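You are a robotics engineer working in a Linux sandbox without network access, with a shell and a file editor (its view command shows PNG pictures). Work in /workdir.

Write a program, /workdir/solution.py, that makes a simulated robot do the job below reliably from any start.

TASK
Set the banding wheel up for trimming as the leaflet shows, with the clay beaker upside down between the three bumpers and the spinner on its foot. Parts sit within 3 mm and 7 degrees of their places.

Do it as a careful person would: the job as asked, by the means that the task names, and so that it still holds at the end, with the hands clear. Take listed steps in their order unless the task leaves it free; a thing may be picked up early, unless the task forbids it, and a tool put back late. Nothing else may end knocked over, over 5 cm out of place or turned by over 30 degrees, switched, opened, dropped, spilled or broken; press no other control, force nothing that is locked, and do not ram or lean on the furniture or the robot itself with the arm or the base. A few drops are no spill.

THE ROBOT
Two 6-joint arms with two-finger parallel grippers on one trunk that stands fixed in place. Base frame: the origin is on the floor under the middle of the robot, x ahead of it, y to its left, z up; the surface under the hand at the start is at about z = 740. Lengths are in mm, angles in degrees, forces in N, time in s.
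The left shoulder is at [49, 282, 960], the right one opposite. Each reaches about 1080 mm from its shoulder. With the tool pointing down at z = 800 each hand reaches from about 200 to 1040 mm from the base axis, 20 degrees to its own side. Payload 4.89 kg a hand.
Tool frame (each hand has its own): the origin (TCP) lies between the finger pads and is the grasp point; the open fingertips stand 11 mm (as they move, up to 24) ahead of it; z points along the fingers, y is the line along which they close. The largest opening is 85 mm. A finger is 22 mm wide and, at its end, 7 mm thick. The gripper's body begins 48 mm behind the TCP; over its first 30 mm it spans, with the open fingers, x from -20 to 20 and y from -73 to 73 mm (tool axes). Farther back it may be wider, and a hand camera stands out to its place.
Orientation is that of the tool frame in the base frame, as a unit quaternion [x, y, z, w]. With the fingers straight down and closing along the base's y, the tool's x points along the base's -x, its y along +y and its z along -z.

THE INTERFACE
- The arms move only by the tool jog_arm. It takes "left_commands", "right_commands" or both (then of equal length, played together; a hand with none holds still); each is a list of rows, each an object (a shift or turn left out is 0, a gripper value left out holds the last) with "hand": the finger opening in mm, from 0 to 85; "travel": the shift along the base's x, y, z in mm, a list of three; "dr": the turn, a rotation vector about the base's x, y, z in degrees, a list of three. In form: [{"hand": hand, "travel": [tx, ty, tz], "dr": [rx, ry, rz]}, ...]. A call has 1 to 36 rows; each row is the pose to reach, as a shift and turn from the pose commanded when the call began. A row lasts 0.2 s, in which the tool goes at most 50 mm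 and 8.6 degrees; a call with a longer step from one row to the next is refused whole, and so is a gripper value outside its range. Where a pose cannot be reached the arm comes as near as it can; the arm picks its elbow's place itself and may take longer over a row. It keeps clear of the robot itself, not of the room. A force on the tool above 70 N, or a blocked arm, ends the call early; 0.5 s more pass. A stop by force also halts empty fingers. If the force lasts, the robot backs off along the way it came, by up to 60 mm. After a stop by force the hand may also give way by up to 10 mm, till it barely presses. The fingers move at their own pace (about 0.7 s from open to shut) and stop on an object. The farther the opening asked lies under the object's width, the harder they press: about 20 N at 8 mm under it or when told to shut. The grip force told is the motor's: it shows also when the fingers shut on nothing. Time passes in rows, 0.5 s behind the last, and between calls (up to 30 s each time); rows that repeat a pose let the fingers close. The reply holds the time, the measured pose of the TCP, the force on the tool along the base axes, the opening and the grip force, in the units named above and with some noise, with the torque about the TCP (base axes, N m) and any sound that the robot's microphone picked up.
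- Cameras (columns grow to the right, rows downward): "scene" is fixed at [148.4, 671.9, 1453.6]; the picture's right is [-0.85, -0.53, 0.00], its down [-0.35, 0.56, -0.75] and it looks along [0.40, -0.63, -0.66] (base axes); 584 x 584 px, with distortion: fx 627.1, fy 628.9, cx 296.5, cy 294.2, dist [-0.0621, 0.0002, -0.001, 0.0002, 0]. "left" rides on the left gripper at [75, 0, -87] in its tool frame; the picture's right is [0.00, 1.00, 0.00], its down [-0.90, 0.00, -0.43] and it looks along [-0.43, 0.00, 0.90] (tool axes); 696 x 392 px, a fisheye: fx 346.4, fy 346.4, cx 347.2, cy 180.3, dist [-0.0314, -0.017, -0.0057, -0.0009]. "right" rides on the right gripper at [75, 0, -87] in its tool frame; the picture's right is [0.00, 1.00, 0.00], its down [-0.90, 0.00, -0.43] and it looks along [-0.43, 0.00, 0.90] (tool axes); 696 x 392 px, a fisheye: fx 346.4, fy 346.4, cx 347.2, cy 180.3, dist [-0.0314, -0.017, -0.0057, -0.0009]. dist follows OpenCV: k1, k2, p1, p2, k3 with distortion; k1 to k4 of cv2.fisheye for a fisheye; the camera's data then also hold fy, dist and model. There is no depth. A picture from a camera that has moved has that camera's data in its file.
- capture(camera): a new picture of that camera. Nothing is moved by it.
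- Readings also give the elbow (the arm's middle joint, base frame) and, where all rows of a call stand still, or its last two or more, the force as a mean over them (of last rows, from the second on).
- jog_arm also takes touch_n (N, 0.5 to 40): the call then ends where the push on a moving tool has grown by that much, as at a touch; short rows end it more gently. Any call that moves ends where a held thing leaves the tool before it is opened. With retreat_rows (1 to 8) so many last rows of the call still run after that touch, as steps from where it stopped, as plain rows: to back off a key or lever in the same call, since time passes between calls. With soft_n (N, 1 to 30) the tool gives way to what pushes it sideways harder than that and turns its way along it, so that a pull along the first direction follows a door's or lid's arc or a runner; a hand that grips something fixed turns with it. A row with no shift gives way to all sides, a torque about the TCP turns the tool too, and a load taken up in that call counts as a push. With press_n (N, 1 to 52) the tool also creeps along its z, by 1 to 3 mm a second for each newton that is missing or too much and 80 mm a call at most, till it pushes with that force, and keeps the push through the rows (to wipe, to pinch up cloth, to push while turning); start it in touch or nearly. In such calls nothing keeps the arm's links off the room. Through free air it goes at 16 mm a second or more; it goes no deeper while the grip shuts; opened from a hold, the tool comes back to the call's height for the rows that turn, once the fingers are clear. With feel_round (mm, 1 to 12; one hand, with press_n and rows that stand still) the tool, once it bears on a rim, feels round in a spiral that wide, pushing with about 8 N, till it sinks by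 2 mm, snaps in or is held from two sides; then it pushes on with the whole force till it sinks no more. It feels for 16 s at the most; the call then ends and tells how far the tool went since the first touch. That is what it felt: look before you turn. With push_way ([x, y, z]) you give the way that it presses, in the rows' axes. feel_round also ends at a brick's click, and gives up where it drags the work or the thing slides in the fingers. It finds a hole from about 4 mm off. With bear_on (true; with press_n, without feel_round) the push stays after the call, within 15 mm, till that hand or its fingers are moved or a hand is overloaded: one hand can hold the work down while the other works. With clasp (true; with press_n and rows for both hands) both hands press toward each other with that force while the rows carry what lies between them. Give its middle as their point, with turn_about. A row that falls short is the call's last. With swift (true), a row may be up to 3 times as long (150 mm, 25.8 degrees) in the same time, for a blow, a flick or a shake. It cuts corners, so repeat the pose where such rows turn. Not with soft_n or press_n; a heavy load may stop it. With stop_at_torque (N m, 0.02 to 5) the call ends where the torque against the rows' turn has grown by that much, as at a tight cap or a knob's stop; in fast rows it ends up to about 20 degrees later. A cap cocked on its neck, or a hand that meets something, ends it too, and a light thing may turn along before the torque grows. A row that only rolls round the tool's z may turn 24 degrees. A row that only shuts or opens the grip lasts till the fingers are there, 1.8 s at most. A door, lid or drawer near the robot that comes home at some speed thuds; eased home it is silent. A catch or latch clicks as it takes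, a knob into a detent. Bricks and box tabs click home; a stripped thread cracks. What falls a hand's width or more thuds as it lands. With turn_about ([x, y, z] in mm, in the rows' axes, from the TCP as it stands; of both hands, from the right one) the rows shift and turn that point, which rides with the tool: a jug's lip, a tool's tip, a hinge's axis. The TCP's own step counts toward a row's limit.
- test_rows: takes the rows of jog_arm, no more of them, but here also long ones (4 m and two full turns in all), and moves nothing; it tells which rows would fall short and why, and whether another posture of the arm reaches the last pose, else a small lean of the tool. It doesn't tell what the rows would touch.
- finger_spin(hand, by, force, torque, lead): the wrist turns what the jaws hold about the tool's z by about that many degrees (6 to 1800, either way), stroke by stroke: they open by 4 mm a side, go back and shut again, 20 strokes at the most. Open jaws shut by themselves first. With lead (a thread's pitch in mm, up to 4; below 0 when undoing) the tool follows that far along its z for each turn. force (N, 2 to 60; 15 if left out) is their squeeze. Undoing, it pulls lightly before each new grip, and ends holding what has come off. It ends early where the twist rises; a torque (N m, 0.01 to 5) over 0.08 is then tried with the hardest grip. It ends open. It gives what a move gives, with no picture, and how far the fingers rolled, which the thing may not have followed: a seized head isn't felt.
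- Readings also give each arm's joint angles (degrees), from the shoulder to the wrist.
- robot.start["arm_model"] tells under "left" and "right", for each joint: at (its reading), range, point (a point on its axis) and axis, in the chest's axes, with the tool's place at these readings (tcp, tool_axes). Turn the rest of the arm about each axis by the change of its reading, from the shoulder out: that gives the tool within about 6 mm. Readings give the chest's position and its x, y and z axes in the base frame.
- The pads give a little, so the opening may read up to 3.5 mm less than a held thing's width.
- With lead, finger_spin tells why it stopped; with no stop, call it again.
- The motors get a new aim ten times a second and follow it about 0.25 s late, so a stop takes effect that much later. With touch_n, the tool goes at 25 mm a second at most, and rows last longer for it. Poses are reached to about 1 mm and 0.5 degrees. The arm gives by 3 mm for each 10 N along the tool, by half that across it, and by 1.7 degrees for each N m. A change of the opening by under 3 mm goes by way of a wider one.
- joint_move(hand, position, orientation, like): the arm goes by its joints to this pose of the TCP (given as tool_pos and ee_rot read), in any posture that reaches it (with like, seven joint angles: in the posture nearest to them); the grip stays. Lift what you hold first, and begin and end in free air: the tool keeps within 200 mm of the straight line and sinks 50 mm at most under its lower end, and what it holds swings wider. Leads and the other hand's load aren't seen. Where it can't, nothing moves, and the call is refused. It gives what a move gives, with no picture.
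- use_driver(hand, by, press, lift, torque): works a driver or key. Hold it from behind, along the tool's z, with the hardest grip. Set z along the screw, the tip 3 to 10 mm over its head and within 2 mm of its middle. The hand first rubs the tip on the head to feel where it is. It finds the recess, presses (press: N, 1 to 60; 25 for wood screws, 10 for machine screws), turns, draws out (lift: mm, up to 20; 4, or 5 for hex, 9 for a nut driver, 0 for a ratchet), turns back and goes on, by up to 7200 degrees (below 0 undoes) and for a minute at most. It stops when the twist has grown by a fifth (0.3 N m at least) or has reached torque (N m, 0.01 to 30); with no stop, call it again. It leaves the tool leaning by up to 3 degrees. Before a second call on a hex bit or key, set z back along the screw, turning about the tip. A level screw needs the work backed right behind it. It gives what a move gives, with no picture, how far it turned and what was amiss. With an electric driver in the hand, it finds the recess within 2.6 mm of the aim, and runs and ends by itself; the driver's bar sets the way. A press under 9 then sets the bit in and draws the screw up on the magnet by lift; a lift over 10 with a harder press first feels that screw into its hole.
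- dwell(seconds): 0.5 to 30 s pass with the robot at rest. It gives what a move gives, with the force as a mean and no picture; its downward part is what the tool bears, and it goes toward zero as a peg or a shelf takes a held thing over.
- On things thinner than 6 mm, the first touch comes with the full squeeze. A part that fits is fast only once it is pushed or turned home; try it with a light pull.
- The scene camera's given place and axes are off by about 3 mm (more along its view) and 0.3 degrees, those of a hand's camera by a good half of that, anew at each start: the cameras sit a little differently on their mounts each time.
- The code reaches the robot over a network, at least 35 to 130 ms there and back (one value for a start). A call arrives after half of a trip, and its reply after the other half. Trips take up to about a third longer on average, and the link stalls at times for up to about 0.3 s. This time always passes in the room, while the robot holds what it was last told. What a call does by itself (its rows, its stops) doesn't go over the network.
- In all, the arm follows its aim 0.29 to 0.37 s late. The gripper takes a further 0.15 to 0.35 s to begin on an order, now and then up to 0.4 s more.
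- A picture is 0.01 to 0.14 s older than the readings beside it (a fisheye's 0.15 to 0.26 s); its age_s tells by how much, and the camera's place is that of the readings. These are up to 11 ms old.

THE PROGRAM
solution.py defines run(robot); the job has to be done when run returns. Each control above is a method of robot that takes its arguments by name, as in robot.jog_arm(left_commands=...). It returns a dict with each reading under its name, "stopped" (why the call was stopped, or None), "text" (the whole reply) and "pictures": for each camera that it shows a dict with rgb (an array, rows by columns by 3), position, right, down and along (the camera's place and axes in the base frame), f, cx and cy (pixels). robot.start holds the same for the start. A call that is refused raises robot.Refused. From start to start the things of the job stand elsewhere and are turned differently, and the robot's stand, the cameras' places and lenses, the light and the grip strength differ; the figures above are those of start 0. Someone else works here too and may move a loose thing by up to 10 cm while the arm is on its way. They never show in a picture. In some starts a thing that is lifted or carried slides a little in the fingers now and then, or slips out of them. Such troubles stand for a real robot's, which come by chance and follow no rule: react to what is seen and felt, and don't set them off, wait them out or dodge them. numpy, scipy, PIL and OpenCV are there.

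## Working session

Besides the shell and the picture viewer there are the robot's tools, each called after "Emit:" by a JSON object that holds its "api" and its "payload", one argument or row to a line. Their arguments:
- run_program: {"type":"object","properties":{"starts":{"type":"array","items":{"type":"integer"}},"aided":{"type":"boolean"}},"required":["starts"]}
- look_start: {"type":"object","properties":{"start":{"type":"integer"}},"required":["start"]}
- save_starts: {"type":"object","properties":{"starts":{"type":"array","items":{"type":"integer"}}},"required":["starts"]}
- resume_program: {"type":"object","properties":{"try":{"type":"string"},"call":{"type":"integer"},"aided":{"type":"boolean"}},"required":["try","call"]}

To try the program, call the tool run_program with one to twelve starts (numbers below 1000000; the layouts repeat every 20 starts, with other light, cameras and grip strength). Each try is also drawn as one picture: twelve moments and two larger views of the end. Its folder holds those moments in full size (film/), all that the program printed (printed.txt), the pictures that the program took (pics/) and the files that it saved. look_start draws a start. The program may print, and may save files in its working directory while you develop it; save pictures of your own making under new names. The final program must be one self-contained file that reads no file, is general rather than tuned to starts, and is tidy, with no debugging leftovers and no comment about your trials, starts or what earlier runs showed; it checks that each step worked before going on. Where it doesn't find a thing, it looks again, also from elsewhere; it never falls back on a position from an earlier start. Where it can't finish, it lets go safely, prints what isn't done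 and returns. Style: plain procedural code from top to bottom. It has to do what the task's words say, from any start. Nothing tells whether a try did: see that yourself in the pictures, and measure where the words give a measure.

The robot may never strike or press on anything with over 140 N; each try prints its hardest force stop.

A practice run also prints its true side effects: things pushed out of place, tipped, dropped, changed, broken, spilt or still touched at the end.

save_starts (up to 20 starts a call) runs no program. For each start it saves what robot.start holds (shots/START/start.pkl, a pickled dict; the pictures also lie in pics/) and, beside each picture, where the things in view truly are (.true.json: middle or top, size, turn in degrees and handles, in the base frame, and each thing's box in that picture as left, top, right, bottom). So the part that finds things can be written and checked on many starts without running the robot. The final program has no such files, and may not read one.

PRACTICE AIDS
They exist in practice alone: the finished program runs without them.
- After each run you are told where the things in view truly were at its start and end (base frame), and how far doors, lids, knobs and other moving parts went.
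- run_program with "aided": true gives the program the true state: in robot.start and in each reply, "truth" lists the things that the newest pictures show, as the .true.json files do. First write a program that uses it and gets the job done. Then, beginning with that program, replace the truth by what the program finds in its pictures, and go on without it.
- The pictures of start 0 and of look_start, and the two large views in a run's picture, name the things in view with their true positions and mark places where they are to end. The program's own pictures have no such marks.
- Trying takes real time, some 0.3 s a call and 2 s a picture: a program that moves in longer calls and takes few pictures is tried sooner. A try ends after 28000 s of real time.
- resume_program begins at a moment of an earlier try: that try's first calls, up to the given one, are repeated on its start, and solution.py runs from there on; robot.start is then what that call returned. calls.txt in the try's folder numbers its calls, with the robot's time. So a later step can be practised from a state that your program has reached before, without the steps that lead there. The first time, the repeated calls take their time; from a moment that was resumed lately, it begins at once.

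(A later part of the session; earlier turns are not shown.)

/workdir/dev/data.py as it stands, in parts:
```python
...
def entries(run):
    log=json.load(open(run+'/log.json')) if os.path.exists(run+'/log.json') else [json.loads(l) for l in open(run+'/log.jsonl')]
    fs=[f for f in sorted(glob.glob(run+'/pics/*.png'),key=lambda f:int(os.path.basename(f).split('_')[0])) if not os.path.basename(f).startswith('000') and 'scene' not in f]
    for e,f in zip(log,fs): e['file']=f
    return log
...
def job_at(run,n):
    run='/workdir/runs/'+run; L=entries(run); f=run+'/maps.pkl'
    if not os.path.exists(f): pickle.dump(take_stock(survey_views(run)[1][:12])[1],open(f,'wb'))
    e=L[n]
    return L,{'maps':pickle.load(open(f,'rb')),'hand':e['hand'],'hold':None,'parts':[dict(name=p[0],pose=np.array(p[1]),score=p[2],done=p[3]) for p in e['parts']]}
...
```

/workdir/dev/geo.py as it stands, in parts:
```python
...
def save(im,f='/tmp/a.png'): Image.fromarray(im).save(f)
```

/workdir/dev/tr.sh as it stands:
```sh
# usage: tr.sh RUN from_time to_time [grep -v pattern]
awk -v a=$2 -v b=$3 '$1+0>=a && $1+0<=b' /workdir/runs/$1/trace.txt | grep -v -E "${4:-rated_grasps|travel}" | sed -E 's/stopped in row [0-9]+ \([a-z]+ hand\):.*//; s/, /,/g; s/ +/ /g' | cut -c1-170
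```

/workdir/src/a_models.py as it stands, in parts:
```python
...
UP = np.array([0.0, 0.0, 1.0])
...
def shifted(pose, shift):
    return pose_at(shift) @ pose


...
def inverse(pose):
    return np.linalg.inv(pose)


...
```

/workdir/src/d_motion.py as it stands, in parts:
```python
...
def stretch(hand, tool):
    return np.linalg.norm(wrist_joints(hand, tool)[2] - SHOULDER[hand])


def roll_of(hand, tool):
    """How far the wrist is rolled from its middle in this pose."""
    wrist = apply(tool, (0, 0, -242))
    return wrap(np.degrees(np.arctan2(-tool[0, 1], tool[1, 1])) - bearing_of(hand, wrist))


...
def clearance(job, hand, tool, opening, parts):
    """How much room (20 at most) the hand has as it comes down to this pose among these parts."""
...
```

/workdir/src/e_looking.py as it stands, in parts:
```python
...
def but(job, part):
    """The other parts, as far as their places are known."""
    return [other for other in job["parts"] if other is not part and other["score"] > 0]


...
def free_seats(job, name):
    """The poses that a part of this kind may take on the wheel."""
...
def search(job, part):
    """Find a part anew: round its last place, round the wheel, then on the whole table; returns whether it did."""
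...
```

```bash
cd /workdir; bash dev/tr.sh 019_start16 448 880 | head -130
```

```text
 450.9 move: touch=6 -> False at [926.6,-228.1,777.1] foot F[-0.1,-0.3,0.7] gap 32.3 
 450.9 confirm: #74 True post@[926.9,-229.8,761.5] t0 s0.50 ERR[-0.1,0.2,0.5] T0
 452.5 align: [-0.18,0.42,0.18] aim [926.88,-229.79,756.48]
 455.8 track: #75 post@[927.2,-231.1,785.2] t0 s0.70 ERR[0.2,-0.1,0.2] T0 in hand [-0.2,-0.09,36.3] axis [0.1,-0.1] gap 13.9
 455.8 pick: post@[927.2,-231.1,785.2] t0 s0.70 ERR[0.2,-0.1,0.2] T0
 455.8 insert 
 460.3 !! move RuntimeError('the post slipped out of the fingers')
 460.3 recover 
 463.6 review 
 471.1 confirm: #77 True pan@[632.3,55.6,788.3] t0 s0.91 ERR[-0.7,-0.4,0.3] T0
 471.1 confirm: #77 True bat@[632.2,54.6,839.0] t0 s0.86 ERR[0.2,0.6,0.0] T0 dyaw-0.4
 471.1 confirm: #77 True post@[594.2,34.1,856.5] t0 s0.91 ERR[0.2,0.1,0.5] T0
 471.1 search post@[693.4,-53.1,913.3] t0 s0.00 ERR[99.4,-87.1,57.3] T0
 484.3 spot: #80 False post@[693.4,-53.1,913.3] t0 s0.00 ERR[99.4,-87.1,57.3] T0
 518.0 spot: #83 False post@[693.4,-53.1,913.3] t0 s0.00 ERR[99.4,-87.1,57.3] T0
 518.0 sweep 
 586.3 spot: #95 True post@[758.7,-137.8,767.5] t0 s0.43 ERR[-0.3,0.2,-8.5] T0
 586.3 inspect post@[758.7,-137.8,767.5] t0 s0.43 ERR[-0.3,0.2,-8.5] T0
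 616.7 spot: #97 True post@[761.1,-139.8,767.5] t0 s0.43 ERR[2.1,-1.8,-8.5] T0
 616.7 inspect: True post@[761.1,-139.8,767.5] t0 s0.43 ERR[2.1,-1.8,-8.5] T0
 616.7 search: True post@[761.1,-139.8,767.5] t0 s0.43 ERR[2.1,-1.8,-8.5] T0
 616.7 fit_part ======== post cpu 109
 616.7 pick post@[761.1,-139.8,767.5] t0 s0.43 ERR[2.1,-1.8,-8.5] T0
 629.3 confirm: #98 True post@[762.5,-137.4,767.5] t0 s0.51 ERR[3.5,0.6,-8.5] T0
 630.9 confirm: #99 True post@[762.6,-137.6,767.5] t0 s0.47 ERR[3.6,0.4,-8.5] T0
 634.2 move: touch=6 -> False at [763.4,-138.4,782.9] foot F[-0.4,-0.1,-0.7] gap 32.6 
 634.2 confirm: #100 True post@[764.3,-137.2,767.5] t0 s0.36 ERR[5.3,0.8,-8.5] T0
 635.8 align: [-0.8,-0.11,0.38] aim [764.27,-137.16,762.48]
 639.4 track: #101 post@[765.3,-137.6,792.0] t0 s0.39 ERR[5.3,1.4,-9.0] T0 in hand [0.65,0.13,36.09] axis [-0.1,0.2] gap 13.6
 639.4 pick: post@[765.3,-137.6,792.0] t0 s0.39 ERR[5.3,1.4,-9.0] T0
 639.4 insert 
 644.4 track: #102 post@[669.2,32.8,880.6] t0 s0.42 ERR[4.2,2.8,-9.4] T0 in hand [0.57,0.04,36.09] axis [0.1,0.3] gap 13.6
 644.4 confirm: #102 True bat@[632.0,54.4,839.0] t0 s0.90 ERR[0.0,0.4,0.0] T0 dyaw-0.5
 646.5 move: touch=8 -> False at [672.5,33.8,883.8] foot [671.77,33.51,847.72] F[-0.7,0.2,-0.1] gap 13.6 
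 650.7 align: [0.4,-0.31,0.48] aim [668.72,31.99,847.0]
 652.8 move: touch=4 -> True at [669.7,31.6,870.9] foot [668.97,31.31,834.82] F[-0.4,0.0,1.2] gap 13.6 
 652.8 let_go 
 657.6 confirm: #103 True post@[667.0,30.0,856.5] t0 s0.56 ERR[3.0,2.0,-8.5] T0
 657.6 fit_part ======== post cpu 110
 657.6 pick post@[752.5,-366.0,761.5] t0 s0.90 ERR[-0.5,0.0,0.5] T0
 666.6 confirm: #104 True post@[752.5,-366.3,761.5] t0 s0.92 ERR[-0.5,-0.3,0.5] T0
 668.2 confirm: #105 True post@[752.6,-366.4,761.5] t0 s0.90 ERR[-0.4,-0.4,0.5] T0
 671.6 move: touch=6 -> False at [753.3,-366.3,775.1] foot F[0.0,-0.5,0.3] gap 31.9 
 671.6 confirm: #106 True post@[753.0,-366.3,761.5] t0 s0.74 ERR[0.0,-0.3,0.5] T0
 673.1 align: [-0.18,0.33,-0.42] aim [753.02,-366.27,756.48]
 676.5 track: #107 post@[752.8,-367.8,785.7] t0 s0.73 ERR[0.8,0.2,-0.3] T0 in hand [0.17,-0.08,36.89] axis [0.0,-0.1] gap 14.2
 676.5 pick: post@[752.8,-367.8,785.7] t0 s0.73 ERR[0.8,0.2,-0.3] T0
 676.5 insert 
 684.4 track: #108 post@[632.9,94.7,881.0] t0 s0.70 ERR[0.9,-0.3,0.0] T0 in hand [0.31,-0.02,36.89] axis [-0.1,-0.1] gap 14.2
 684.4 confirm: #108 True bat@[632.3,54.3,839.0] t0 s0.67 ERR[0.3,0.3,0.0] T0 dyaw-0.4
 686.5 move: touch=8 -> False at [632.5,96.8,885.2] foot [632.27,96.79,848.31] F[0.6,0.3,-0.3] gap 14.2 
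 687.9 align: [0.09,-0.31,0.49] aim [633.36,97.28,847.0]
 690.2 move: touch=4 -> True at [633.5,98.5,871.7] foot [633.29,98.42,834.81] F[-0.6,-0.9,1.4] gap 14.2 
 690.2 let_go 
 694.8 confirm: #109 True post@[632.9,98.2,856.5] t0 s0.86 ERR[-0.1,0.2,0.5] T0
 694.8 fit_part ======== bumper cpu 111
 694.8 pick bumper@[664.8,235.6,748.0] t0 s0.94 ERR[-0.2,-0.4,0.0] T0
 709.3 confirm: #110 True bumper@[664.6,235.8,748.0] t0 s0.85 ERR[-0.4,-0.2,0.0] T0
 710.9 confirm: #111 True bumper@[664.7,236.0,748.0] t0 s0.86 ERR[-0.3,0.0,0.0] T0
 713.5 move: touch=6 -> False at [666.2,234.4,766.9] foot F[0.3,0.3,-0.9] gap 46.4 
 713.5 confirm: #112 True bumper@[664.5,235.9,748.0] t0 s0.80 ERR[-0.5,-0.1,0.0] T0
 716.5 align: [0.06,0.08,0.97] aim [664.52,235.9,746.87]
 720.1 track: #113 bumper@[665.4,235.8,773.2] t0 s0.69 ERR[0.4,-0.2,0.2] T1 in hand [-0.06,-0.01,25.91] axis [0.0,-0.1] gap 27.8
 720.1 pick: bumper@[665.4,235.8,773.2] t0 s0.69 ERR[0.4,-0.2,0.2] T1
 720.1 insert 
 723.6 track: #114 bumper@[633.0,95.6,901.7] t0 s0.67 ERR[-0.0,-0.4,-0.3] T1 in hand [-0.04,-0.07,25.95] axis [0.1,-0.0] gap 27.8
 723.6 confirm: #114 True bat@[632.4,54.9,839.0] t0 s0.83 ERR[0.4,-0.1,0.0] T0 dyaw-0.3
 725.8 move: touch=8 -> False at [633.8,98.0,908.2] foot [633.77,97.93,882.25] F[-0.2,0.0,-0.6] gap 27.8 
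 730.0 align: [0.27,-0.19,-0.55] aim [633.34,97.84,881.0]
 733.1 move: touch=4 -> True at [633.5,98.5,883.8] foot [633.47,98.43,857.85] F[0.3,0.0,0.9] gap 27.8 
 733.1 let_go 
 737.7 confirm: #115 True bumper@[633.5,98.5,866.0] t0 s0.82 ERR[0.5,-0.5,0.0] T0
 737.7 fit_part ======== bumper cpu 113
 737.7 pick bumper@[624.9,445.8,748.0] t0 s0.94 ERR[-0.1,-0.2,0.0] T0
 747.3 confirm: #116 True bumper@[624.5,446.2,748.0] t0 s0.85 ERR[-0.5,0.2,0.0] T0
 748.9 confirm: #117 True bumper@[624.7,446.0,748.0] t0 s0.82 ERR[-0.3,0.0,0.0] T0
 751.4 move: touch=6 -> False at [625.1,445.1,768.6] foot F[0.1,-0.1,0.4] gap 46.6 
 751.4 confirm: #118 True bumper@[624.8,446.3,748.0] t0 s0.81 ERR[-0.2,0.3,0.0] T0
 753.1 align: [0.17,-0.16,-0.03] aim [624.78,446.32,746.87]
 756.6 track: #119 bumper@[624.7,445.8,771.7] t0 s0.80 ERR[-0.3,-0.2,-0.3] T0 in hand [-0.53,-0.05,26.91] axis [0.1,0.2] gap 27.8
 756.6 pick: bumper@[624.7,445.8,771.7] t0 s0.80 ERR[-0.3,-0.2,-0.3] T0
 756.6 insert 
 763.2 track: #120 bumper@[594.2,34.2,902.6] t0 s0.76 ERR[0.2,0.2,-0.4] T0 in hand [-0.6,-0.04,26.92] axis [0.3,0.2] gap 27.8
 763.2 confirm: #120 True bat@[632.1,54.9,839.0] t0 s0.72 ERR[0.1,-0.1,0.0] T0 dyaw-0.2
 765.4 move: touch=8 -> False at [592.8,35.5,907.8] foot [593.27,35.28,880.88] F[-0.2,-0.7,0.6] gap 27.8 
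 769.6 align: [-0.23,-0.46,-0.68] aim [594.44,34.22,881.0]
 772.8 move: touch=4 -> True at [593.9,34.3,884.6] foot [594.37,34.08,857.68] F[0.0,0.1,1.6] gap 27.8 
 772.8 let_go 
 777.4 confirm: #121 True bumper@[594.1,34.1,866.0] t0 s0.75 ERR[0.1,0.1,0.0] T0
 777.4 fit_part ======== bumper cpu 114
 777.4 pick bumper@[781.8,449.6,748.0] t0 s0.94 ERR[-0.2,-0.4,0.0] T0
 787.6 confirm: #122 True bumper@[782.1,449.9,748.0] t0 s0.82 ERR[0.1,-0.1,0.0] T0
 789.2 confirm: #123 True bumper@[781.7,449.9,748.0] t0 s0.81 ERR[-0.3,-0.1,0.0] T0
 791.8 move: touch=6 -> False at [780.7,450.7,766.6] foot F[0.4,0.3,0.1] gap 46.5 
 791.8 confirm: #124 True bumper@[781.7,449.8,748.0] t0 s0.82 ERR[-0.3,-0.2,0.0] T0
 796.2 align: [-0.68,-0.25,0.07] aim [781.71,449.79,746.87]
 799.7 track: #125 bumper@[781.2,449.8,772.6] t0 s0.79 ERR[0.2,-0.2,-0.4] T0 in hand [0.48,-0.02,26.13] axis [0.3,-0.3] gap 27.6
 799.7 pick: bumper@[781.2,449.8,772.6] t0 s0.79 ERR[0.2,-0.2,-0.4] T0
 799.7 insert 
 804.8 track: #126 bumper@[668.6,32.6,903.2] t0 s0.68 ERR[-0.4,-0.4,0.2] T0 in hand [0.4,-0.01,26.16] axis [0.4,-0.3] gap 27.6
 804.8 confirm: #126 True bat@[632.0,55.0,839.0] t0 s0.59 ERR[-0.0,0.0,0.0] T0 dyaw-0.4
 806.8 move: touch=8 -> True at [669.6,30.9,912.7] foot [669.04,30.87,886.55] F[0.1,0.5,2.9] gap 27.6 
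 806.8 !! insert RuntimeError('the bumper met something above its seat')
 806.8 recover 
 808.6 set_down 
 818.0 track: #127 bumper@[640.4,-139.7,772.4] t0 s0.85 ERR[0.4,-0.7,-0.6] T0 in hand [0.38,0.02,26.18] axis [0.7,-0.3] gap 27.6
 822.3 move: touch=2.5 -> True at [639.5,-140.5,766.2] foot [638.86,-140.06,740.03] F[-0.3,0.3,0.2] gap 27.6 
 822.3 let_go 
 826.9 confirm: #128 True bumper@[639.0,-139.9,748.0] t0 s0.85 ERR[-0.0,0.1,0.0] T0
 826.9 review 
 842.8 confirm: #130 True pan@[632.1,55.5,788.3] t0 s0.94 ERR[-0.9,-0.5,0.3] T0
 842.8 confirm: #130 True bat@[631.7,55.0,839.0] t0 s0.65 ERR[-0.3,0.0,0.0] T0 dyaw-0.3
 842.8 confirm: #130 True bumper@[632.8,98.6,866.0] t0 s0.75 ERR[-0.2,-0.4,0.0] T0
 842.8 confirm: #130 True bumper@[593.6,34.2,866.0] t0 s0.63 ERR[-0.4,0.2,0.0] T0
 842.8 fit_part ======== bumper cpu 117
 842.8 pick bumper@[639.0,-139.9,748.0] t0 s0.85 ERR[-0.0,0.1,0.0] T0
 853.2 confirm: #131 True bumper@[639.0,-139.7,748.0] t0 s0.83 ERR[0.0,0.3,0.0] T0
 855.8 move: touch=6 -> False at [638.9,-141.3,766.3] foot F[-0.6,0.1,-0.2] gap 46.3 
 855.8 confirm: #132 True bumper@[639.0,-139.8,748.0] t0 s0.79 ERR[-0.0,0.2,0.0] T0
 860.2 align: [0.17,0.37,0.47] aim [638.98,-139.81,746.87]
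 863.8 track: #133 bumper@[639.2,-140.1,771.6] t0 s0.84 ERR[0.2,-0.1,-0.4] T0 in hand [-0.48,0.02,26.41] axis [0.1,-0.2] gap 27.6
 863.8 pick: bumper@[639.2,-140.1,771.6] t0 s0.84 ERR[0.2,-0.1,-0.4] T0
 863.8 insert 
 868.9 track: #134 bumper@[669.0,33.3,902.3] t0 s0.84 ERR[0.0,0.3,0.3] T0 in hand [-0.51,-0.01,26.44] axis [0.1,-0.2] gap 27.6
 868.9 confirm: #134 True bat@[631.7,55.1,839.0] t0 s0.71 ERR[-0.3,0.1,0.0] T0 dyaw-0.3
 871.0 move: touch=8 -> True at [666.9,32.1,912.8] foot [667.62,32.14,886.37] F[0.4,-0.4,3.1] gap 27.6 
 871.0 !! insert RuntimeError('the bumper met something above its seat')
 871.0 recover 
 872.8 set_down 
```

```bash
cd /workdir; grep -E "=====|!!" runs/019_start19/trace.txt | cut -c1-130 | head -70; echo; grep -h -E "touch=10 -> True" runs/01[5-9]*/trace.txt | sed -E 's/stopped in row.*//' | cut -c1-150 | head -40
```

```text
  67.5  relocate ======== post cpu 26
 107.0  relocate ======== post cpu 29
 107.0    !! pick RuntimeError("the post is out of the fingers' reach")
 144.1  relocate ======== post cpu 32
 187.2  fit_part ======== pan cpu 34
 193.5    !! pick RuntimeError('the pan is not where it was')
 224.5  fit_part ======== pan cpu 37
 261.9  fit_part ======== bearing cpu 39
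 311.9  fit_part ======== head cpu 41
 343.9  fit_part ======== pin cpu 42
 382.8  fit_part ======== pin cpu 44
 412.0  fit_part ======== pin cpu 45
 427.6    !! insert RuntimeError('there is no room to seat the pin in this grip')
 453.2  fit_part ======== pin cpu 48
 470.4    !! insert RuntimeError('there is no room to seat the pin in this grip')
 495.6  fit_part ======== pin cpu 50
 511.1    !! insert RuntimeError('there is no room to seat the pin in this grip')
 537.9  fit_part ======== pin cpu 52
 554.7    !! insert RuntimeError('there is no room to seat the pin in this grip')
 580.9  fit_part ======== pin cpu 55
 597.8    !! insert RuntimeError('there is no room to seat the pin in this grip')
 625.7  fit_part ======== pin cpu 57
 641.1    !! insert RuntimeError('there is no room to seat the pin in this grip')
 667.4  fit_part ======== pin cpu 59
 683.2    !! insert RuntimeError('there is no room to seat the pin in this grip')
 708.3  fit_part ======== pin cpu 61
 725.4    !! insert RuntimeError('there is no room to seat the pin in this grip')
 753.4  fit_part ======== pin cpu 64
 769.1    !! insert RuntimeError('there is no room to seat the pin in this grip')
 794.3  fit_part ======== pin cpu 66
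 845.3  fit_part ======== bat cpu 68
 878.9  fit_part ======== post cpu 69
 908.9  fit_part ======== post cpu 70
 943.7  fit_part ======== post cpu 72
 959.5    !! insert RuntimeError('there is no room to seat the post in this grip')
 994.0  fit_part ======== post cpu 74
1026.3  fit_part ======== bumper cpu 75
1063.0  fit_part ======== bumper cpu 76
1094.1  fit_part ======== bumper cpu 77
1124.8  fit_part ======== beaker cpu 79
1159.9  fit_part ======== spinner cpu 80

 111.6    move: touch=10 -> True at [563.3, -32.7, 792.5] foot [563.46, -32.8, 760.05] F[0.4, -0.7, -2.2] gap 41.8 
 226.4    move: touch=10 -> True at [560.2, -34.5, 817.7] foot [562.74, -33.38, 789.99] F[0.9, -0.4, 0.5] gap 31.1 
 268.8    move: touch=10 -> True at [572.7, -28.1, 842.4] foot [562.88, -33.55, 802.6] F[1.4, 0.4, -0.9] gap 53.6 
 299.6    move: touch=10 -> True at [506.2, -3.2, 867.9] foot [509.73, -1.63, 826.34] F[1.0, 0.7, 0.8] gap 12.0 
 362.1    move: touch=10 -> True at [610.8, -7.2, 864.2] foot [617.4, -3.68, 828.41] F[-1.1, -0.2, 2.4] gap 12.0 
 368.9    move: touch=10 -> True at [610.4, -6.8, 863.4] foot [617.13, -3.27, 827.7] F[-1.5, -1.4, 0.2] gap 12.0 
 380.0    move: touch=10 -> True at [616.2, -3.1, 866.2] foot [617.06, -2.8, 828.61] F[0.4, 0.5, 1.3] gap 12.0 
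 156.6    move: touch=10 -> True at [570.0, -37.1, 816.4] foot [572.38, -35.89, 790.05] F[1.0, -0.1, 1.5] gap 31.4 
 203.3    move: touch=10 -> True at [603.6, -92.5, 855.6] foot [623.77, -87.0, 820.55] F[-0.5, 1.0, -3.3] gap 53.2 
 106.7    move: touch=10 -> True at [562.2, -33.8, 792.7] foot [562.41, -33.65, 760.11] F[1.3, 1.4, -2.5] gap 41.6 
 141.2    move: touch=10 -> True at [562.8, -33.4, 816.9] foot [562.93, -33.59, 789.85] F[1.1, -0.3, 0.5] gap 30.8 
 172.2    move: touch=10 -> True at [572.7, -28.1, 841.9] foot [563.01, -33.87, 802.12] F[0.5, 0.7, -1.6] gap 53.5 
 237.2    move: touch=10 -> True at [619.6, -2.1, 867.2] foot [619.31, -2.22, 831.19] F[0.9, 0.1, 2.1] gap 11.6 
 522.9    move: touch=10 -> True at [563.5, -34.6, 908.6] foot [563.21, -34.62, 846.48] F[-1.6, 1.1, 0.9] gap 55.8 
 200.3    move: touch=10 -> True at [561.5, -42.0, 842.5] foot [571.99, -35.97, 802.04] F[-0.2, 1.2, -1.5] gap 53.1 
 173.9    move: touch=10 -> True at [419.7, 10.2, 791.9] foot [420.38, 10.09, 759.06] F[1.6, 0.8, -2.7] gap 42.0 
 245.8    move: touch=10 -> True at [411.3, 1.6, 842.5] foot [420.0, 10.38, 802.19] F[0.2, 0.7, -3.2] gap 53.2 
 131.8    move: touch=10 -> True at [571.5, -35.5, 815.6] foot [572.04, -35.44, 789.64] F[0.4, 0.6, 0.8] gap 32.1 
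 204.8    move: touch=10 -> True at [495.8, -18.9, 793.0] foot [495.58, -18.85, 759.94] F[-0.7, 0.5, -1.6] gap 41.6 
 240.5    move: touch=10 -> True at [495.9, -18.6, 816.5] foot [495.53, -18.48, 790.41] F[-1.1, 1.0, 0.3] gap 32.0 
 288.2    move: touch=10 -> True at [485.9, -24.0, 842.5] foot [495.38, -18.49, 802.25] F[-0.2, 0.7, -1.7] gap 53.3 
 678.4    move: touch=10 -> True at [495.5, -18.5, 925.0] foot [495.71, -18.53, 862.95] F[0.5, 0.3, -0.5] gap 54.5 
 218.1    move: touch=10 -> True at [610.1, -12.4, 842.1] foot [600.18, -17.99, 802.17] F[1.3, 1.2, -1.8] gap 53.5 
 152.0    move: touch=10 -> True at [633.0, 55.1, 816.4] foot [633.1, 55.0, 790.02] F[1.0, -1.3, 0.7] gap 31.5 
 257.4    move: touch=10 -> True at [789.3, 33.0, 792.7] foot [788.6, 33.08, 759.81] F[-0.2, -0.5, -0.1] gap 42.8 
1964.6    move: touch=10 -> True at [581.8, -54.9, 842.0] foot [593.02, -51.75, 802.26] F[0.8, 0.7, -1.4] gap 53.5 
 195.6    move: touch=10 -> True at [596.7, 23.6, 792.8] foot [596.7, 23.58, 760.1] F[0.2, 1.2, 1.0] gap 41.6 
```

```bash
cd /workdir; t=$(grep -E "======== beaker" runs/019_start14/trace.txt | head -1 | awk '{print $1}'); bash dev/tr.sh 019_start14 $t 5000 | head -60
```

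```text
 648.0 confirm: #109 True bumper@[497.5,-61.1,866.0] t0 s0.64 ERR[-0.5,-0.1,0.0] T0
 648.0 fit_part ======== beaker cpu 50
 648.0 pick beaker@[529.5,356.9,773.0] t0 s0.82 ERR[-0.5,-0.1,0.0] T0
 656.6 confirm: #110 True beaker@[530.1,357.4,773.0] t0 s0.80 ERR[0.1,0.4,0.0] T0
 658.0 confirm: #111 True beaker@[529.9,357.3,773.0] t0 s0.78 ERR[-0.1,0.3,0.0] T0
 660.8 move: touch=6 -> False at [529.1,356.9,803.6] foot F[-0.2,0.6,1.0] gap 76.6 
 660.8 confirm: #112 True beaker@[530.0,357.3,773.0] t0 s0.81 ERR[0.0,0.3,0.0] T0
 662.2 align: [0.17,0.5,0.01] aim [530.01,357.3,781.92]
 666.3 track: #113 beaker@[529.5,357.9,796.5] t0 s0.81 ERR[0.5,-0.1,0.5] T0 in hand [-0.51,-0.15,62.02] axis [0.1,0.1] gap 54.5
 666.3 pick: beaker@[529.5,357.9,796.5] t0 s0.81 ERR[0.5,-0.1,0.5] T0
 666.3 insert 
 671.0 track: #114 beaker@[495.7,-19.3,926.6] t0 s0.91 ERR[-0.3,-0.3,-0.4] T0 in hand [-0.62,-0.09,62.04] axis [0.1,0.1] gap 54.5
 671.0 confirm: #114 True bat@[495.2,-18.1,839.0] t0 s0.60 ERR[0.2,-0.1,0.0] T0 dyaw-0.2
 673.1 move: touch=8 -> False at [495.4,-17.0,943.2] foot [495.61,-17.03,881.15] F[0.5,-0.4,-1.1] gap 54.5 
 674.4 align: [0.41,-0.23,-0.15] aim [495.22,-18.06,881.0]
 676.2 move: touch=4 -> True at [494.8,-17.6,934.7] foot [495.01,-17.63,872.65] F[0.8,-0.1,1.6] gap 54.5 
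 678.4 move: touch=10 -> True at [495.5,-18.5,925.0] foot [495.71,-18.53,862.95] F[0.5,0.3,-0.5] gap 54.5 
 680.3 track: #115 beaker@[493.4,-15.8,926.5] t24 s0.76 ERR[1.4,-0.8,-0.5] T25 in hand [16.51,-0.12,57.89] axis [-23.3,0.1] gap 54.5
 680.3 confirm: #115 True bat@[495.1,-17.6,839.0] t0 s0.53 ERR[0.1,0.4,0.0] T0 dyaw0.0
 682.8 move: touch=8 -> False at [485.9,-14.5,941.1] foot [493.5,-18.4,881.51] F[-0.5,0.0,-1.2] gap 54.5 
 686.7 align: [-0.96,-1.43,0.39] aim [495.15,-17.63,881.0]
 690.8 move: touch=4 -> True at [487.8,-13.7,903.4] foot [495.59,-17.9,843.85] F[-0.4,0.3,0.8] gap 54.5 
 690.8 let_go 
 695.2 confirm: #116 True beaker@[493.8,-16.9,877.0] t0 s0.81 ERR[-0.2,0.1,0.0] T0
 695.2 fit_part ======== spinner cpu 51
 695.2 pick spinner@[621.1,336.4,747.0] t0 s0.70 ERR[-0.9,-0.6,0.0] T0
 706.4 confirm: #117 True spinner@[622.4,336.6,747.0] t0 s0.84 ERR[0.4,-0.4,0.0] T0
 707.9 confirm: #118 True spinner@[622.3,337.0,747.0] t0 s0.82 ERR[0.3,-0.0,0.0] T0
 710.1 move: touch=6 -> False at [623.1,336.9,767.7] foot F[0.0,0.3,-0.8] gap 48.5 
 710.1 confirm: #119 True spinner@[622.2,336.8,747.0] t0 s0.86 ERR[0.2,-0.2,0.0] T0
 712.9 align: [-0.24,0.52,-0.18] aim [622.24,336.84,749.12]
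 716.3 track: #120 spinner@[622.8,336.9,770.7] t0 s0.96 ERR[0.8,-0.1,-0.3] T0 in hand [0.13,-0.07,29.32] axis [-0.4,-0.2] gap 30.8
 716.3 pick: spinner@[622.8,336.9,770.7] t0 s0.96 ERR[0.8,-0.1,-0.3] T0
 716.3 insert 
 721.2 track: #121 spinner@[494.0,-18.4,932.7] t0 s0.91 ERR[0.0,-0.4,-0.3] T0 in hand [0.09,-0.11,29.33] axis [-0.6,-0.2] gap 30.8
 721.2 confirm: #121 True beaker@[494.3,-17.5,877.0] t0 s0.89 ERR[0.3,-0.5,0.0] T0
 723.1 move: touch=8 -> False at [493.5,-15.6,944.0] foot [493.51,-15.81,914.67] F[0.7,-0.2,-0.6] gap 30.8 
 727.1 align: [-0.61,-1.2,-0.47] aim [494.3,-17.51,913.0]
 728.6 move: touch=4 -> True at [494.6,-16.1,935.2] foot [494.61,-16.31,905.87] F[0.6,0.1,0.2] gap 30.8 
 728.6 let_go 
 732.9 confirm: #122 True spinner@[494.5,-15.6,913.0] t0 s0.59 ERR[0.5,0.4,0.0] T0
 732.9 review 
 741.7 confirm: #124 True pan@[494.9,-18.8,788.3] t0 s0.87 ERR[-0.1,0.2,0.3] T0
 741.7 confirm: #124 True bat@[494.6,-17.5,839.0] t0 s0.59 ERR[-0.4,0.5,0.0] T0 dyaw0.2
 741.7 confirm: #124 True bumper@[530.0,6.5,866.0] t0 s0.59 ERR[0.0,-0.5,0.0] T0
 741.7 confirm: #124 True bumper@[451.1,4.3,866.0] t0 s0.45 ERR[0.1,0.3,-2.0] T12
 741.7 confirm: #124 True bumper@[497.0,-60.3,866.0] t0 s0.75 ERR[-0.0,-0.3,0.0] T0
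 741.7 confirm: #124 True beaker@[494.3,-17.3,877.0] t0 s0.83 ERR[0.3,-0.3,0.0] T0
 741.7 confirm: #124 True spinner@[494.6,-16.2,913.0] t0 s0.65 ERR[0.6,-0.2,0.0] T0
```

```bash
cd /workdir; bash dev/tr.sh 019_start19 60 145 xxx | head -40;  bash dev/tr.sh 019_start19 411 430 xxx; bash dev/tr.sh 019_start19 793 846 xxx | grep -E "travel|rated|pin@" | head
```

```text
 63.3 travel left [790.0,34.0,943.0] roll 45 lean 0
 67.5 confirm: #13 True stand@[788.4,32.5,781.6] t0 s0.68 ERR[-0.6,-0.5,0.6] T0
 67.5 rated_grasps: pin tip=False [(5.9,'r',10),(6.2,'r',8)]
 67.5 rated_grasps: pin tip=False [(5.9,'r',10),(6.2,'r',8)]
 67.5 rated_grasps: post tip=False [(0.1,'l',46),(0.3,'l',44)]
 67.5 rated_grasps: post tip=False [(32.1,'r',23)]
 67.5 rated_grasps: post tip=False [(5.7,'r',2),(6.1,'r',0)]
 67.5 rated_grasps: post tip=False []
 67.5 rated_grasps: post tip=False [(0.1,'l',46),(0.3,'l',44)]
 67.5 relocate ======== post cpu 26
 67.5 pick post@[674.9,57.7,761.5] t0 s0.91 ERR[-0.1,-0.3,0.5] T0
 67.5 rated_grasps: post tip=False [(0.1,'l',46),(0.3,'l',44)]
 67.5 travel left [675.0,58.0,825.0] roll 5 lean 0
 75.2 confirm: #14 True post@[675.1,57.8,761.5] t0 s0.90 ERR[0.1,-0.2,0.5] T0
 78.5 move: touch=6 -> False at [675.5,58.5,777.8] foot F[1.1,0.3,-0.4] gap 32.6 
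 78.5 confirm: #15 True post@[675.4,57.5,761.5] t0 s0.85 ERR[0.4,-0.5,0.5] T0
 80.1 align: [0.7,0.3,0.38] aim [675.35,57.51,756.48]
 83.4 track: #16 post@[677.1,57.1,785.2] t0 s0.70 ERR[0.1,0.1,0.2] T0 in hand [-0.72,-0.16,36.1] axis [0.0,0.4] gap 14.2
 83.4 pick: post@[677.1,57.1,785.2] t0 s0.70 ERR[0.1,0.1,0.2] T0
 83.4 set_down 
 83.4 travel left [619.0,60.0,801.0] roll 6 lean 0
 89.9 track: #17 post@[620.6,59.5,788.3] t0 s0.70 ERR[-0.4,-0.5,0.3] T0 in hand [-0.74,-0.15,36.1] axis [0.1,0.4] gap 14.2
 94.1 move: touch=2.5 -> True at [618.9,60.0,776.0] foot [619.37,59.76,739.9] F[0.4,-0.4,-1.1] gap 14.2 
 94.1 let_go 
 98.6 confirm: #18 True post@[619.0,59.6,761.5] t0 s0.86 ERR[-0.0,-0.4,-0.5] T0
 98.6 review 
 98.6 travel left [789.0,30.0,943.0] roll -45 lean 0
 102.9 travel left [791.0,34.0,943.0] roll 45 lean 0
 107.0 confirm: #20 True stand@[788.7,33.0,781.6] t0 s0.67 ERR[-0.3,0.0,0.6] T0
 107.0 rated_grasps: pin tip=False [(5.9,'r',10),(6.2,'r',8)]
 107.0 rated_grasps: pin tip=False [(5.9,'r',10),(6.2,'r',8)]
 107.0 rated_grasps: post tip=False [(0.2,'l',46),(0.3,'l',44)]
 107.0 rated_grasps: post tip=False [(0.2,'l',46),(0.3,'l',44)]
 107.0 rated_grasps: post tip=False [(5.7,'r',2),(6.1,'r',0)]
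 107.0 rated_grasps: post tip=False []
 107.0 rated_grasps: post tip=False [(5.7,'r',2),(6.1,'r',0)]
 107.0 relocate ======== post cpu 29
 107.0 pick post@[851.2,-67.5,761.5] t0 s0.83 ERR[-0.8,-0.5,0.5] T0
 107.0 rated_grasps: post tip=False [(5.7,'r',2),(6.1,'r',0)]
 107.0 in_reach: NO
 412.0 confirm: #70 True pin@[842.1,0.2,837.5] t0 s0.85 ERR[0.1,0.2,0.5] T0
 412.0 rated_grasps: post tip=False [(1.8,'r',4),(2.2,'r',6)]
 412.0 rated_grasps: post tip=False [(1.8,'r',4),(2.2,'r',6)]
 412.0 rated_grasps: pin tip=False [(0.2,'r',0),(0.3,'r',2)]
 412.0 fit_part ======== pin cpu 45
 412.0 pick pin@[796.2,-206.2,758.5] t0 s0.94 ERR[-0.8,-0.2,0.5] T0
 412.0 rated_grasps: pin tip=False [(0.2,'r',0),(0.3,'r',2)]
 412.0 travel right [796.0,-206.0,813.0] roll -6 lean 0
 419.8 confirm: #71 True pin@[796.7,-206.2,758.5] t0 s0.70 ERR[-0.3,-0.2,0.5] T0
 421.4 confirm: #72 True pin@[796.6,-206.0,758.5] t0 s0.71 ERR[-0.4,-0.0,0.5] T0
 423.9 move: touch=6 -> False at [797.3,-206.1,783.4] foot F[-0.3,0.0,-0.9] gap 29.6 
 423.9 confirm: #73 True pin@[797.0,-206.0,758.5] t0 s0.60 ERR[-0.0,0.0,0.5] T0
 423.9 align: [-0.22,0.06,-0.9] aim [797.0,-206.0,762.5]
 427.6 track: #74 pin@[797.2,-206.2,782.1] t0 s0.61 ERR[0.2,-0.2,0.1] T0 in hand [0.02,0.07,37.4] axis [0.1,-0.2] gap 12.1
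 427.6 pick: pin@[797.2,-206.2,782.1] t0 s0.61 ERR[0.2,-0.2,0.1] T0
 427.6 insert 
 427.6 !! insert RuntimeError('there is no room to seat the pin in this grip')
 427.6 recover 
 794.3 confirm: #134 True pin@[841.9,0.1,837.5] t0 s0.82 ERR[-0.1,0.1,0.5] T0
 794.3 confirm: #134 True pin@[733.2,3.1,837.5] t0 s0.91 ERR[0.2,0.1,0.5] T0
 794.3 rated_grasps: post tip=False [(1.8,'r',4),(2.2,'r',6)]
 794.3 rated_grasps: post tip=False [(1.8,'r',4),(2.2,'r',6)]
 794.3 rated_grasps: pin tip=False [(0.1,'r',2),(0.3,'r',0)]
 794.3 pick pin@[698.3,-161.7,752.5] t0 s0.89 ERR[0.3,0.3,-0.5] T0
 794.3 rated_grasps: pin tip=False [(0.1,'r',2),(0.3,'r',0)]
 794.3 travel right [698.0,-162.0,807.0] roll 4 lean 0
 803.7 confirm: #135 True pin@[698.4,-161.8,752.5] t0 s0.81 ERR[0.4,0.2,-0.5] T0
 806.3 confirm: #136 True pin@[698.6,-161.6,752.5] t0 s0.89 ERR[0.6,0.4,-0.5] T0
```

```bash
cd /workdir/dev; cat > t.py <<'E'
from data import *
L,job=job_at('019_start19',74)
e=L[75] if 'held' in L[75] else L[74]
part=job['parts'][L[74]['held']]
job['hold']={'hand':'right','part':part,'pose':np.array(L[74]['heldpose'])}
for seat in free_seats(job,'pin')[::2]:
    tool=seat@inverse(job['hold']['pose'])
    print(seat[:3,3],round(roll_of('right',tool)),round(stretch('right',shifted(tool,70*UP))),round(stretch('right',tool)),round(stretch('left',shifted(tool,70*UP))),round(clearance(job,'right',tool,30,but(job,part)),1))
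m=job['maps']
im=np.stack([m['tall']*255,m['bare']*160,m['board']*255],-1).astype(np.uint8)[::-1,::-1]
Image.fromarray(im).save('/tmp/a.png')
E
python3 t.py
```

```text
[790.07  95.66 825.  ] 62 811 796 720 4.5
[790.07  95.66 825.  ] 92 811 796 720 4.5
[790.07  95.66 825.  ] 122 812 796 721 4.5
[790.07  95.66 825.  ] 152 813 797 722 4.5
[790.07  95.66 825.  ] -178 813 798 722 4.5
[790.07  95.66 825.  ] -148 814 798 722 4.5
[790.07  95.66 825.  ] -118 814 798 721 4.5
[790.07  95.66 825.  ] -88 814 798 720 4.5
[790.07  95.66 825.  ] -58 813 798 720 4.8
[790.07  95.66 825.  ] -28 813 797 719 4.8
[790.07  95.66 825.  ] 2 812 796 719 4.5
[790.07  95.66 825.  ] 32 811 796 719 4.5
```

```bash
cd /workdir; cat > dev/stats.py <<'E'
import re,glob,sys,collections,numpy as np
S=collections.defaultdict(list)
for f in sorted(sum([glob.glob('/workdir/runs/%s*/trace.txt'%p) for p in sys.argv[1:]],[])):
    ctx='';k=0
    for l in open(f):
        w=l.split()
        if len(w)<2: continue
        if w[1] in('pick','insert','let_go','review','set_down','inspect','search'): ctx=w[1];k=0
        if w[1]=='move:' and ctx=='pick': ctx='pick-low'
        m=re.search(r'(confirm|track|spot): #\d+ (True|False)? ?(\w+)@\[([^]]*)\] t(\d+) s([\d.]+) ERR\[([^]]*)\] T(\d+)',l)
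        if m and m[2]!='False':
            err=np.array(eval(m[7])); ok=np.abs(err).max()<1.6 and abs(int(m[5])-int(m[8]))<5
            if ctx=='let_go' and float(m[4].split(',')[2])<780: c='table'
            else: c=ctx
            S[(m[3],m[1],c)].append((float(m[6]),ok))
for k in sorted(S):
    g=[s for s,o in S[k] if o]; b=[s for s,o in S[k] if not o]
    if len(g)>2: print('%-8s %-8s %-9s n=%3d min %.2f p10 %.2f med %.2f'%(*k,len(g),min(g),np.percentile(g,10),np.median(g)),'BAD',sorted(b)[-6:] if b else '')
E
python3 dev/stats.py 016 017 018 019
```

```text
bat      confirm  insert    n=150 min 0.52 p10 0.69 med 0.77 BAD 
bat      confirm  let_go    n= 14 min 0.86 p10 0.86 med 0.90 BAD 
bat      confirm  pick      n= 18 min 0.75 p10 0.77 med 0.83 BAD 
bat      confirm  pick-low  n= 21 min 0.62 p10 0.76 med 0.81 BAD 
bat      confirm  review    n= 26 min 0.52 p10 0.53 med 0.65 BAD 
bat      spot     search    n=  3 min 0.90 p10 0.90 med 0.91 BAD 
bat      track    insert    n= 19 min 0.89 p10 0.90 med 0.92 BAD 
bat      track    pick-low  n= 17 min 0.69 p10 0.73 med 0.84 BAD 
beaker   confirm  insert    n= 19 min 0.57 p10 0.76 med 0.86 BAD 
beaker   confirm  let_go    n= 12 min 0.59 p10 0.76 med 0.88 BAD 
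beaker   confirm  pick      n= 12 min 0.67 p10 0.74 med 0.79 BAD 
beaker   confirm  pick-low  n= 16 min 0.67 p10 0.72 med 0.79 BAD 
beaker   confirm  review    n= 12 min 0.77 p10 0.78 med 0.82 BAD 
beaker   track    insert    n= 14 min 0.76 p10 0.82 med 0.91 BAD 
beaker   track    pick-low  n= 12 min 0.66 p10 0.75 med 0.80 BAD 
bearing  confirm  let_go    n= 13 min 0.46 p10 0.49 med 0.59 BAD [0.56]
bearing  confirm  pick      n= 47 min 0.59 p10 0.70 med 0.75 BAD [0.5, 0.51, 0.51, 0.52, 0.53, 0.55]
bearing  confirm  pick-low  n= 41 min 0.45 p10 0.59 med 0.69 BAD [0.42, 0.48, 0.51, 0.53, 0.6, 0.66]
bearing  confirm  review    n= 12 min 0.40 p10 0.46 med 0.52 BAD 
bearing  spot     inspect   n= 24 min 0.60 p10 0.64 med 0.71 BAD [0.59, 0.59, 0.6, 0.61, 0.63, 0.7]
bearing  track    insert    n= 14 min 0.73 p10 0.75 med 0.83 BAD 
bearing  track    pick-low  n= 39 min 0.59 p10 0.65 med 0.70 BAD [0.43, 0.46, 0.49, 0.55, 0.56, 0.57]
bearing  track    set_down  n= 24 min 0.60 p10 0.62 med 0.70 BAD [0.48, 0.5, 0.52, 0.55, 0.56, 0.58]
bumper   confirm  let_go    n= 38 min 0.60 p10 0.65 med 0.77 BAD 
bumper   confirm  pick      n= 54 min 0.73 p10 0.80 med 0.83 BAD 
bumper   confirm  pick-low  n= 60 min 0.59 p10 0.76 med 0.82 BAD 
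bumper   confirm  review    n= 55 min 0.48 p10 0.54 med 0.64 BAD [0.45]
bumper   confirm  table     n= 11 min 0.81 p10 0.81 med 0.85 BAD 
bumper   track    insert    n= 76 min 0.56 p10 0.73 med 0.84 BAD [0.46, 0.59, 0.69, 0.74, 0.76, 0.82]
bumper   track    pick-low  n= 49 min 0.38 p10 0.63 med 0.82 BAD 
bumper   track    set_down  n=  7 min 0.78 p10 0.80 med 0.85 BAD [0.45, 0.47, 0.52, 0.68]
head     confirm  insert    n= 44 min 0.82 p10 0.85 med 0.94 BAD 
head     confirm  let_go    n= 18 min 0.91 p10 0.92 med 0.94 BAD 
head     confirm  pick      n= 15 min 0.83 p10 0.85 med 0.90 BAD 
head     confirm  pick-low  n= 19 min 0.77 p10 0.81 med 0.87 BAD 
head     confirm  review    n= 21 min 0.83 p10 0.90 med 0.96 BAD 
head     track    insert    n= 14 min 0.82 p10 0.83 med 0.91 BAD 
head     track    pick-low  n= 14 min 0.81 p10 0.83 med 0.87 BAD 
pan      confirm  insert    n= 14 min 0.69 p10 0.77 med 0.82 BAD 
pan      confirm  let_go    n= 17 min 0.64 p10 0.69 med 0.77 BAD 
pan      confirm  pick      n= 13 min 0.66 p10 0.67 med 0.72 BAD 
pan      confirm  pick-low  n= 17 min 0.38 p10 0.45 med 0.58 BAD 
pan      confirm  review    n= 59 min 0.57 p10 0.72 med 0.83 BAD 
pan      track    insert    n= 14 min 0.66 p10 0.87 med 0.90 BAD 
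pan      track    pick-low  n= 13 min 0.52 p10 0.57 med 0.62 BAD [0.43]
pin      confirm  let_go    n= 42 min 0.78 p10 0.82 med 0.88 BAD 
pin      confirm  pick      n= 61 min 0.58 p10 0.66 med 0.79 BAD 
pin      confirm  pick-low  n= 65 min 0.46 p10 0.56 med 0.74 BAD 
pin      confirm  review    n= 54 min 0.32 p10 0.66 med 0.86 BAD 
pin      confirm  table     n= 14 min 0.83 p10 0.85 med 0.88 BAD 
pin      spot     inspect   n=  3 min 0.85 p10 0.85 med 0.87 BAD 
pin      track    insert    n= 44 min 0.11 p10 0.32 med 0.46 BAD 
pin      track    pick-low  n= 56 min 0.20 p10 0.46 med 0.59 BAD 
pin      track    set_down  n= 14 min 0.57 p10 0.59 med 0.68 BAD 
post     confirm  let_go    n= 40 min 0.71 p10 0.82 med 0.87 BAD [0.56]
post     confirm  pick      n= 56 min 0.82 p10 0.86 med 0.89 BAD [0.45, 0.45, 0.47, 0.48, 0.51, 0.52]
post     confirm  pick-low  n= 65 min 0.50 p10 0.68 med 0.83 BAD [0.33, 0.36]
post     confirm  review    n=  6 min 0.74 p10 0.76 med 0.88 BAD 
post     confirm  table     n= 11 min 0.85 p10 0.86 med 0.86 BAD 
post     spot     inspect   n=  5 min 0.72 p10 0.77 med 0.85 BAD [0.44, 0.49, 0.57, 0.62, 0.63, 0.65]
post     spot     search    n=  5 min 0.56 p10 0.58 med 0.84 BAD [0.49, 0.51, 0.54, 0.64, 0.64, 0.72]
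post     track    insert    n= 40 min 0.57 p10 0.61 med 0.71 BAD [0.42, 0.49, 0.51, 0.52, 0.53, 0.55]
post     track    pick-low  n= 54 min 0.62 p10 0.68 med 0.73 BAD [0.22, 0.39, 0.39, 0.46]
post     track    set_down  n= 11 min 0.70 p10 0.72 med 0.85 BAD [0.23, 0.46, 0.49, 0.8]
spinner  confirm  let_go    n= 11 min 0.37 p10 0.42 med 0.58 BAD 
spinner  confirm  pick      n= 14 min 0.78 p10 0.82 med 0.88 BAD 
spinner  confirm  pick-low  n= 21 min 0.67 p10 0.72 med 0.83 BAD 
spinner  confirm  review    n=  9 min 0.43 p10 0.53 med 0.63 BAD 
spinner  track    insert    n= 11 min 0.56 p10 0.75 med 0.91 BAD [0.52, 0.54, 0.61, 0.74, 0.78, 0.8]
spinner  track    pick-low  n= 14 min 0.24 p10 0.41 med 0.71 BAD [0.4]
stand    confirm  inspect   n=  3 min 0.72 p10 0.72 med 0.73 BAD 
stand    confirm  review    n= 69 min 0.63 p10 0.69 med 0.74 BAD 
stand    spot     inspect   n=  3 min 0.71 p10 0.71 med 0.72 BAD 
```

```bash
cd /workdir; bash dev/tr.sh 019_start5 0 175 "rated_grasps|travel|move|align" | head -50; cd dev; python3 - <<'E'
from data import *
L=entries('/workdir/runs/019_start5')
for n in (12,13,14,15,16,17): print(n,L[n]['tag'],L[n]['pos'],[ (t['centre'],t['tilt'],t['yaw']) for t in L[n]['truth'] if 'post' in t['name']])
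E
```

```text
 0.0 survey 
 2.5 sweep 
 35.1 inspect post@[795.9,-364.1,747.0] t90 s0.86 ERR[-0.1,-1.1,0.0] T90
 66.5 spot: #13 True post@[797.4,-352.8,747.0] t90 s0.62 ERR[1.4,10.2,0.0] T90
 66.5 inspect: True post@[797.4,-352.8,747.0] t90 s0.62 ERR[1.4,10.2,0.0] T90
 66.5 survey: 
 stand@[749.8,-0.3,781.6] t0 s0.79 ERR[-0.2,-0.3,0.6] T0
 pan@[387.7,159.3,767.2] t1 s0.74 ERR[-1.3,-0.7,-0.8] T0
 head@[467.3,-236.9,756.0] t0 s0.85 ERR[-0.7,-0.9,0.0] T0 dyaw0.1
 bat@[528.7,-467.0,763.0] t0 s0.86 ERR[-0.3,0.0,0.0] T0 dyaw0.2
 beaker@[536.3,366.3,773.0] t0 s0.81 ERR[-0.7,0.3,0.0] T0
 spinner@[619.3,342.2,747.0] t0 s0.86 ERR[-0.7,0.2,0.0] T0
 bumper@[739.9,327.6,748.0] t0 s0.94 ERR[-1.1,-0.4,0.0] T0
 bumper@[686.8,290.8,748.0] t0 s0.93 ERR[-1.2,-0.2,0.0] T0
 bumper@[700.0,126.0,748.0] t0 s0.92 ERR[-1.0,0.0,0.0] T0
 pin@[745.1,-227.0,758.5] t0 s0.90 ERR[-0.9,-0.0,0.5] T0
 pin@[745.1,-156.9,758.5] t0 s0.81 ERR[0.1,0.1,0.5] T0
 pin@[745.2,-191.9,758.5] t0 s0.80 ERR[-0.8,0.1,0.5] T0
 post@[633.1,72.2,761.5] t0 s0.87 ERR[-0.9,-0.8,0.5] T0
 post@[797.4,-352.8,747.0] t90 s0.62 ERR[1.4,10.2,0.0] T90
 post@[536.7,-64.7,761.5] t0 s0.86 ERR[-0.3,-0.7,0.5] T0
 bearing@[673.6,-193.1,746.0] t0 s0.73 ERR[-0.4,-0.1,0.0] T0
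 66.5 review 
 79.7 confirm: #15 True stand@[750.0,0.0,781.6] t0 s0.74 ERR[-0.0,0.0,0.6] T0
 79.7 relocate ======== post cpu 27
 79.7 pick post@[797.4,-352.8,747.0] t90 s0.62 ERR[1.4,10.2,0.0] T90
 94.2 confirm: #16 False post@[797.4,-352.8,747.0] t90 s0.62 ERR[1.4,10.2,0.0] T90
 94.2 !! pick RuntimeError('the post is not where it was')
 94.2 recover 
 96.7 review 
 110.0 confirm: #18 True stand@[750.1,0.2,781.6] t0 s0.73 ERR[0.1,0.2,0.6] T0
 110.0 search post@[797.4,-352.8,747.0] t90 s0.00 ERR[1.4,10.2,0.0] T90
 124.5 spot: #21 True post@[796.0,-364.0,747.0] t90 s0.86 ERR[-0.0,-1.0,0.0] T90
 124.5 inspect post@[796.0,-364.0,747.0] t90 s0.86 ERR[-0.0,-1.0,0.0] T90
 135.3 spot: #23 True post@[797.4,-352.7,747.0] t90 s0.63 ERR[1.4,10.3,0.0] T90
 135.3 inspect: True post@[797.4,-352.7,747.0] t90 s0.63 ERR[1.4,10.3,0.0] T90
 135.3 search: True post@[797.4,-352.7,747.0] t90 s0.63 ERR[1.4,10.3,0.0] T90
 135.3 relocate ======== post cpu 33
 135.3 pick post@[797.4,-352.7,747.0] t90 s0.63 ERR[1.4,10.3,0.0] T90
 147.6 confirm: #24 False post@[797.4,-352.7,747.0] t90 s0.63 ERR[1.4,10.3,0.0] T90
 147.6 !! pick RuntimeError('the post is not where it was')
 147.6 recover 
 150.1 review 
 164.6 confirm: #26 True stand@[750.0,0.0,781.6] t0 s0.72 ERR[0.0,0.0,0.6] T0
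 164.6 search post@[797.4,-352.7,747.0] t90 s0.00 ERR[1.4,10.3,0.0] T90
12 look_at [802.7, -370.6, 857.3] [([537.0, -64.0, 761.0], 0, 60.0), ([796.0, -363.0, 747.0], 90, 173.0), ([634.0, 73.0, 761.0], 0, 155.0)]
13 look_at [803.8, -357.4, 856.9] [([537.0, -64.0, 761.0], 0, 60.0), ([796.0, -363.0, 747.0], 90, 173.0), ([634.0, 73.0, 761.0], 0, 155.0)]
14 look_at [750.3, -2.8, 942.7] [([537.0, -64.0, 761.0], 0, 60.0), ([796.0, -363.0, 747.0], 90, 173.0), ([634.0, 73.0, 761.0], 0, 155.0)]
15 look_at [753.3, 1.5, 942.7] [([537.0, -64.0, 761.0], 0, 60.0), ([796.0, -363.0, 747.0], 90, 173.0), ([634.0, 73.0, 761.0], 0, 155.0)]
16 pick [798.3, -348.7, 798.0] [([537.0, -64.0, 761.0], 0, 60.0), ([796.0, -363.0, 747.0], 90, 173.0), ([634.0, 73.0, 761.0], 0, 155.0)]
17 look_at [750.1, -2.4, 942.4] [([537.0, -64.0, 761.0], 0, 60.0), ([796.0, -363.0, 747.0], 90, 173.0), ([634.0, 73.0, 761.0], 0, 155.0)]
```

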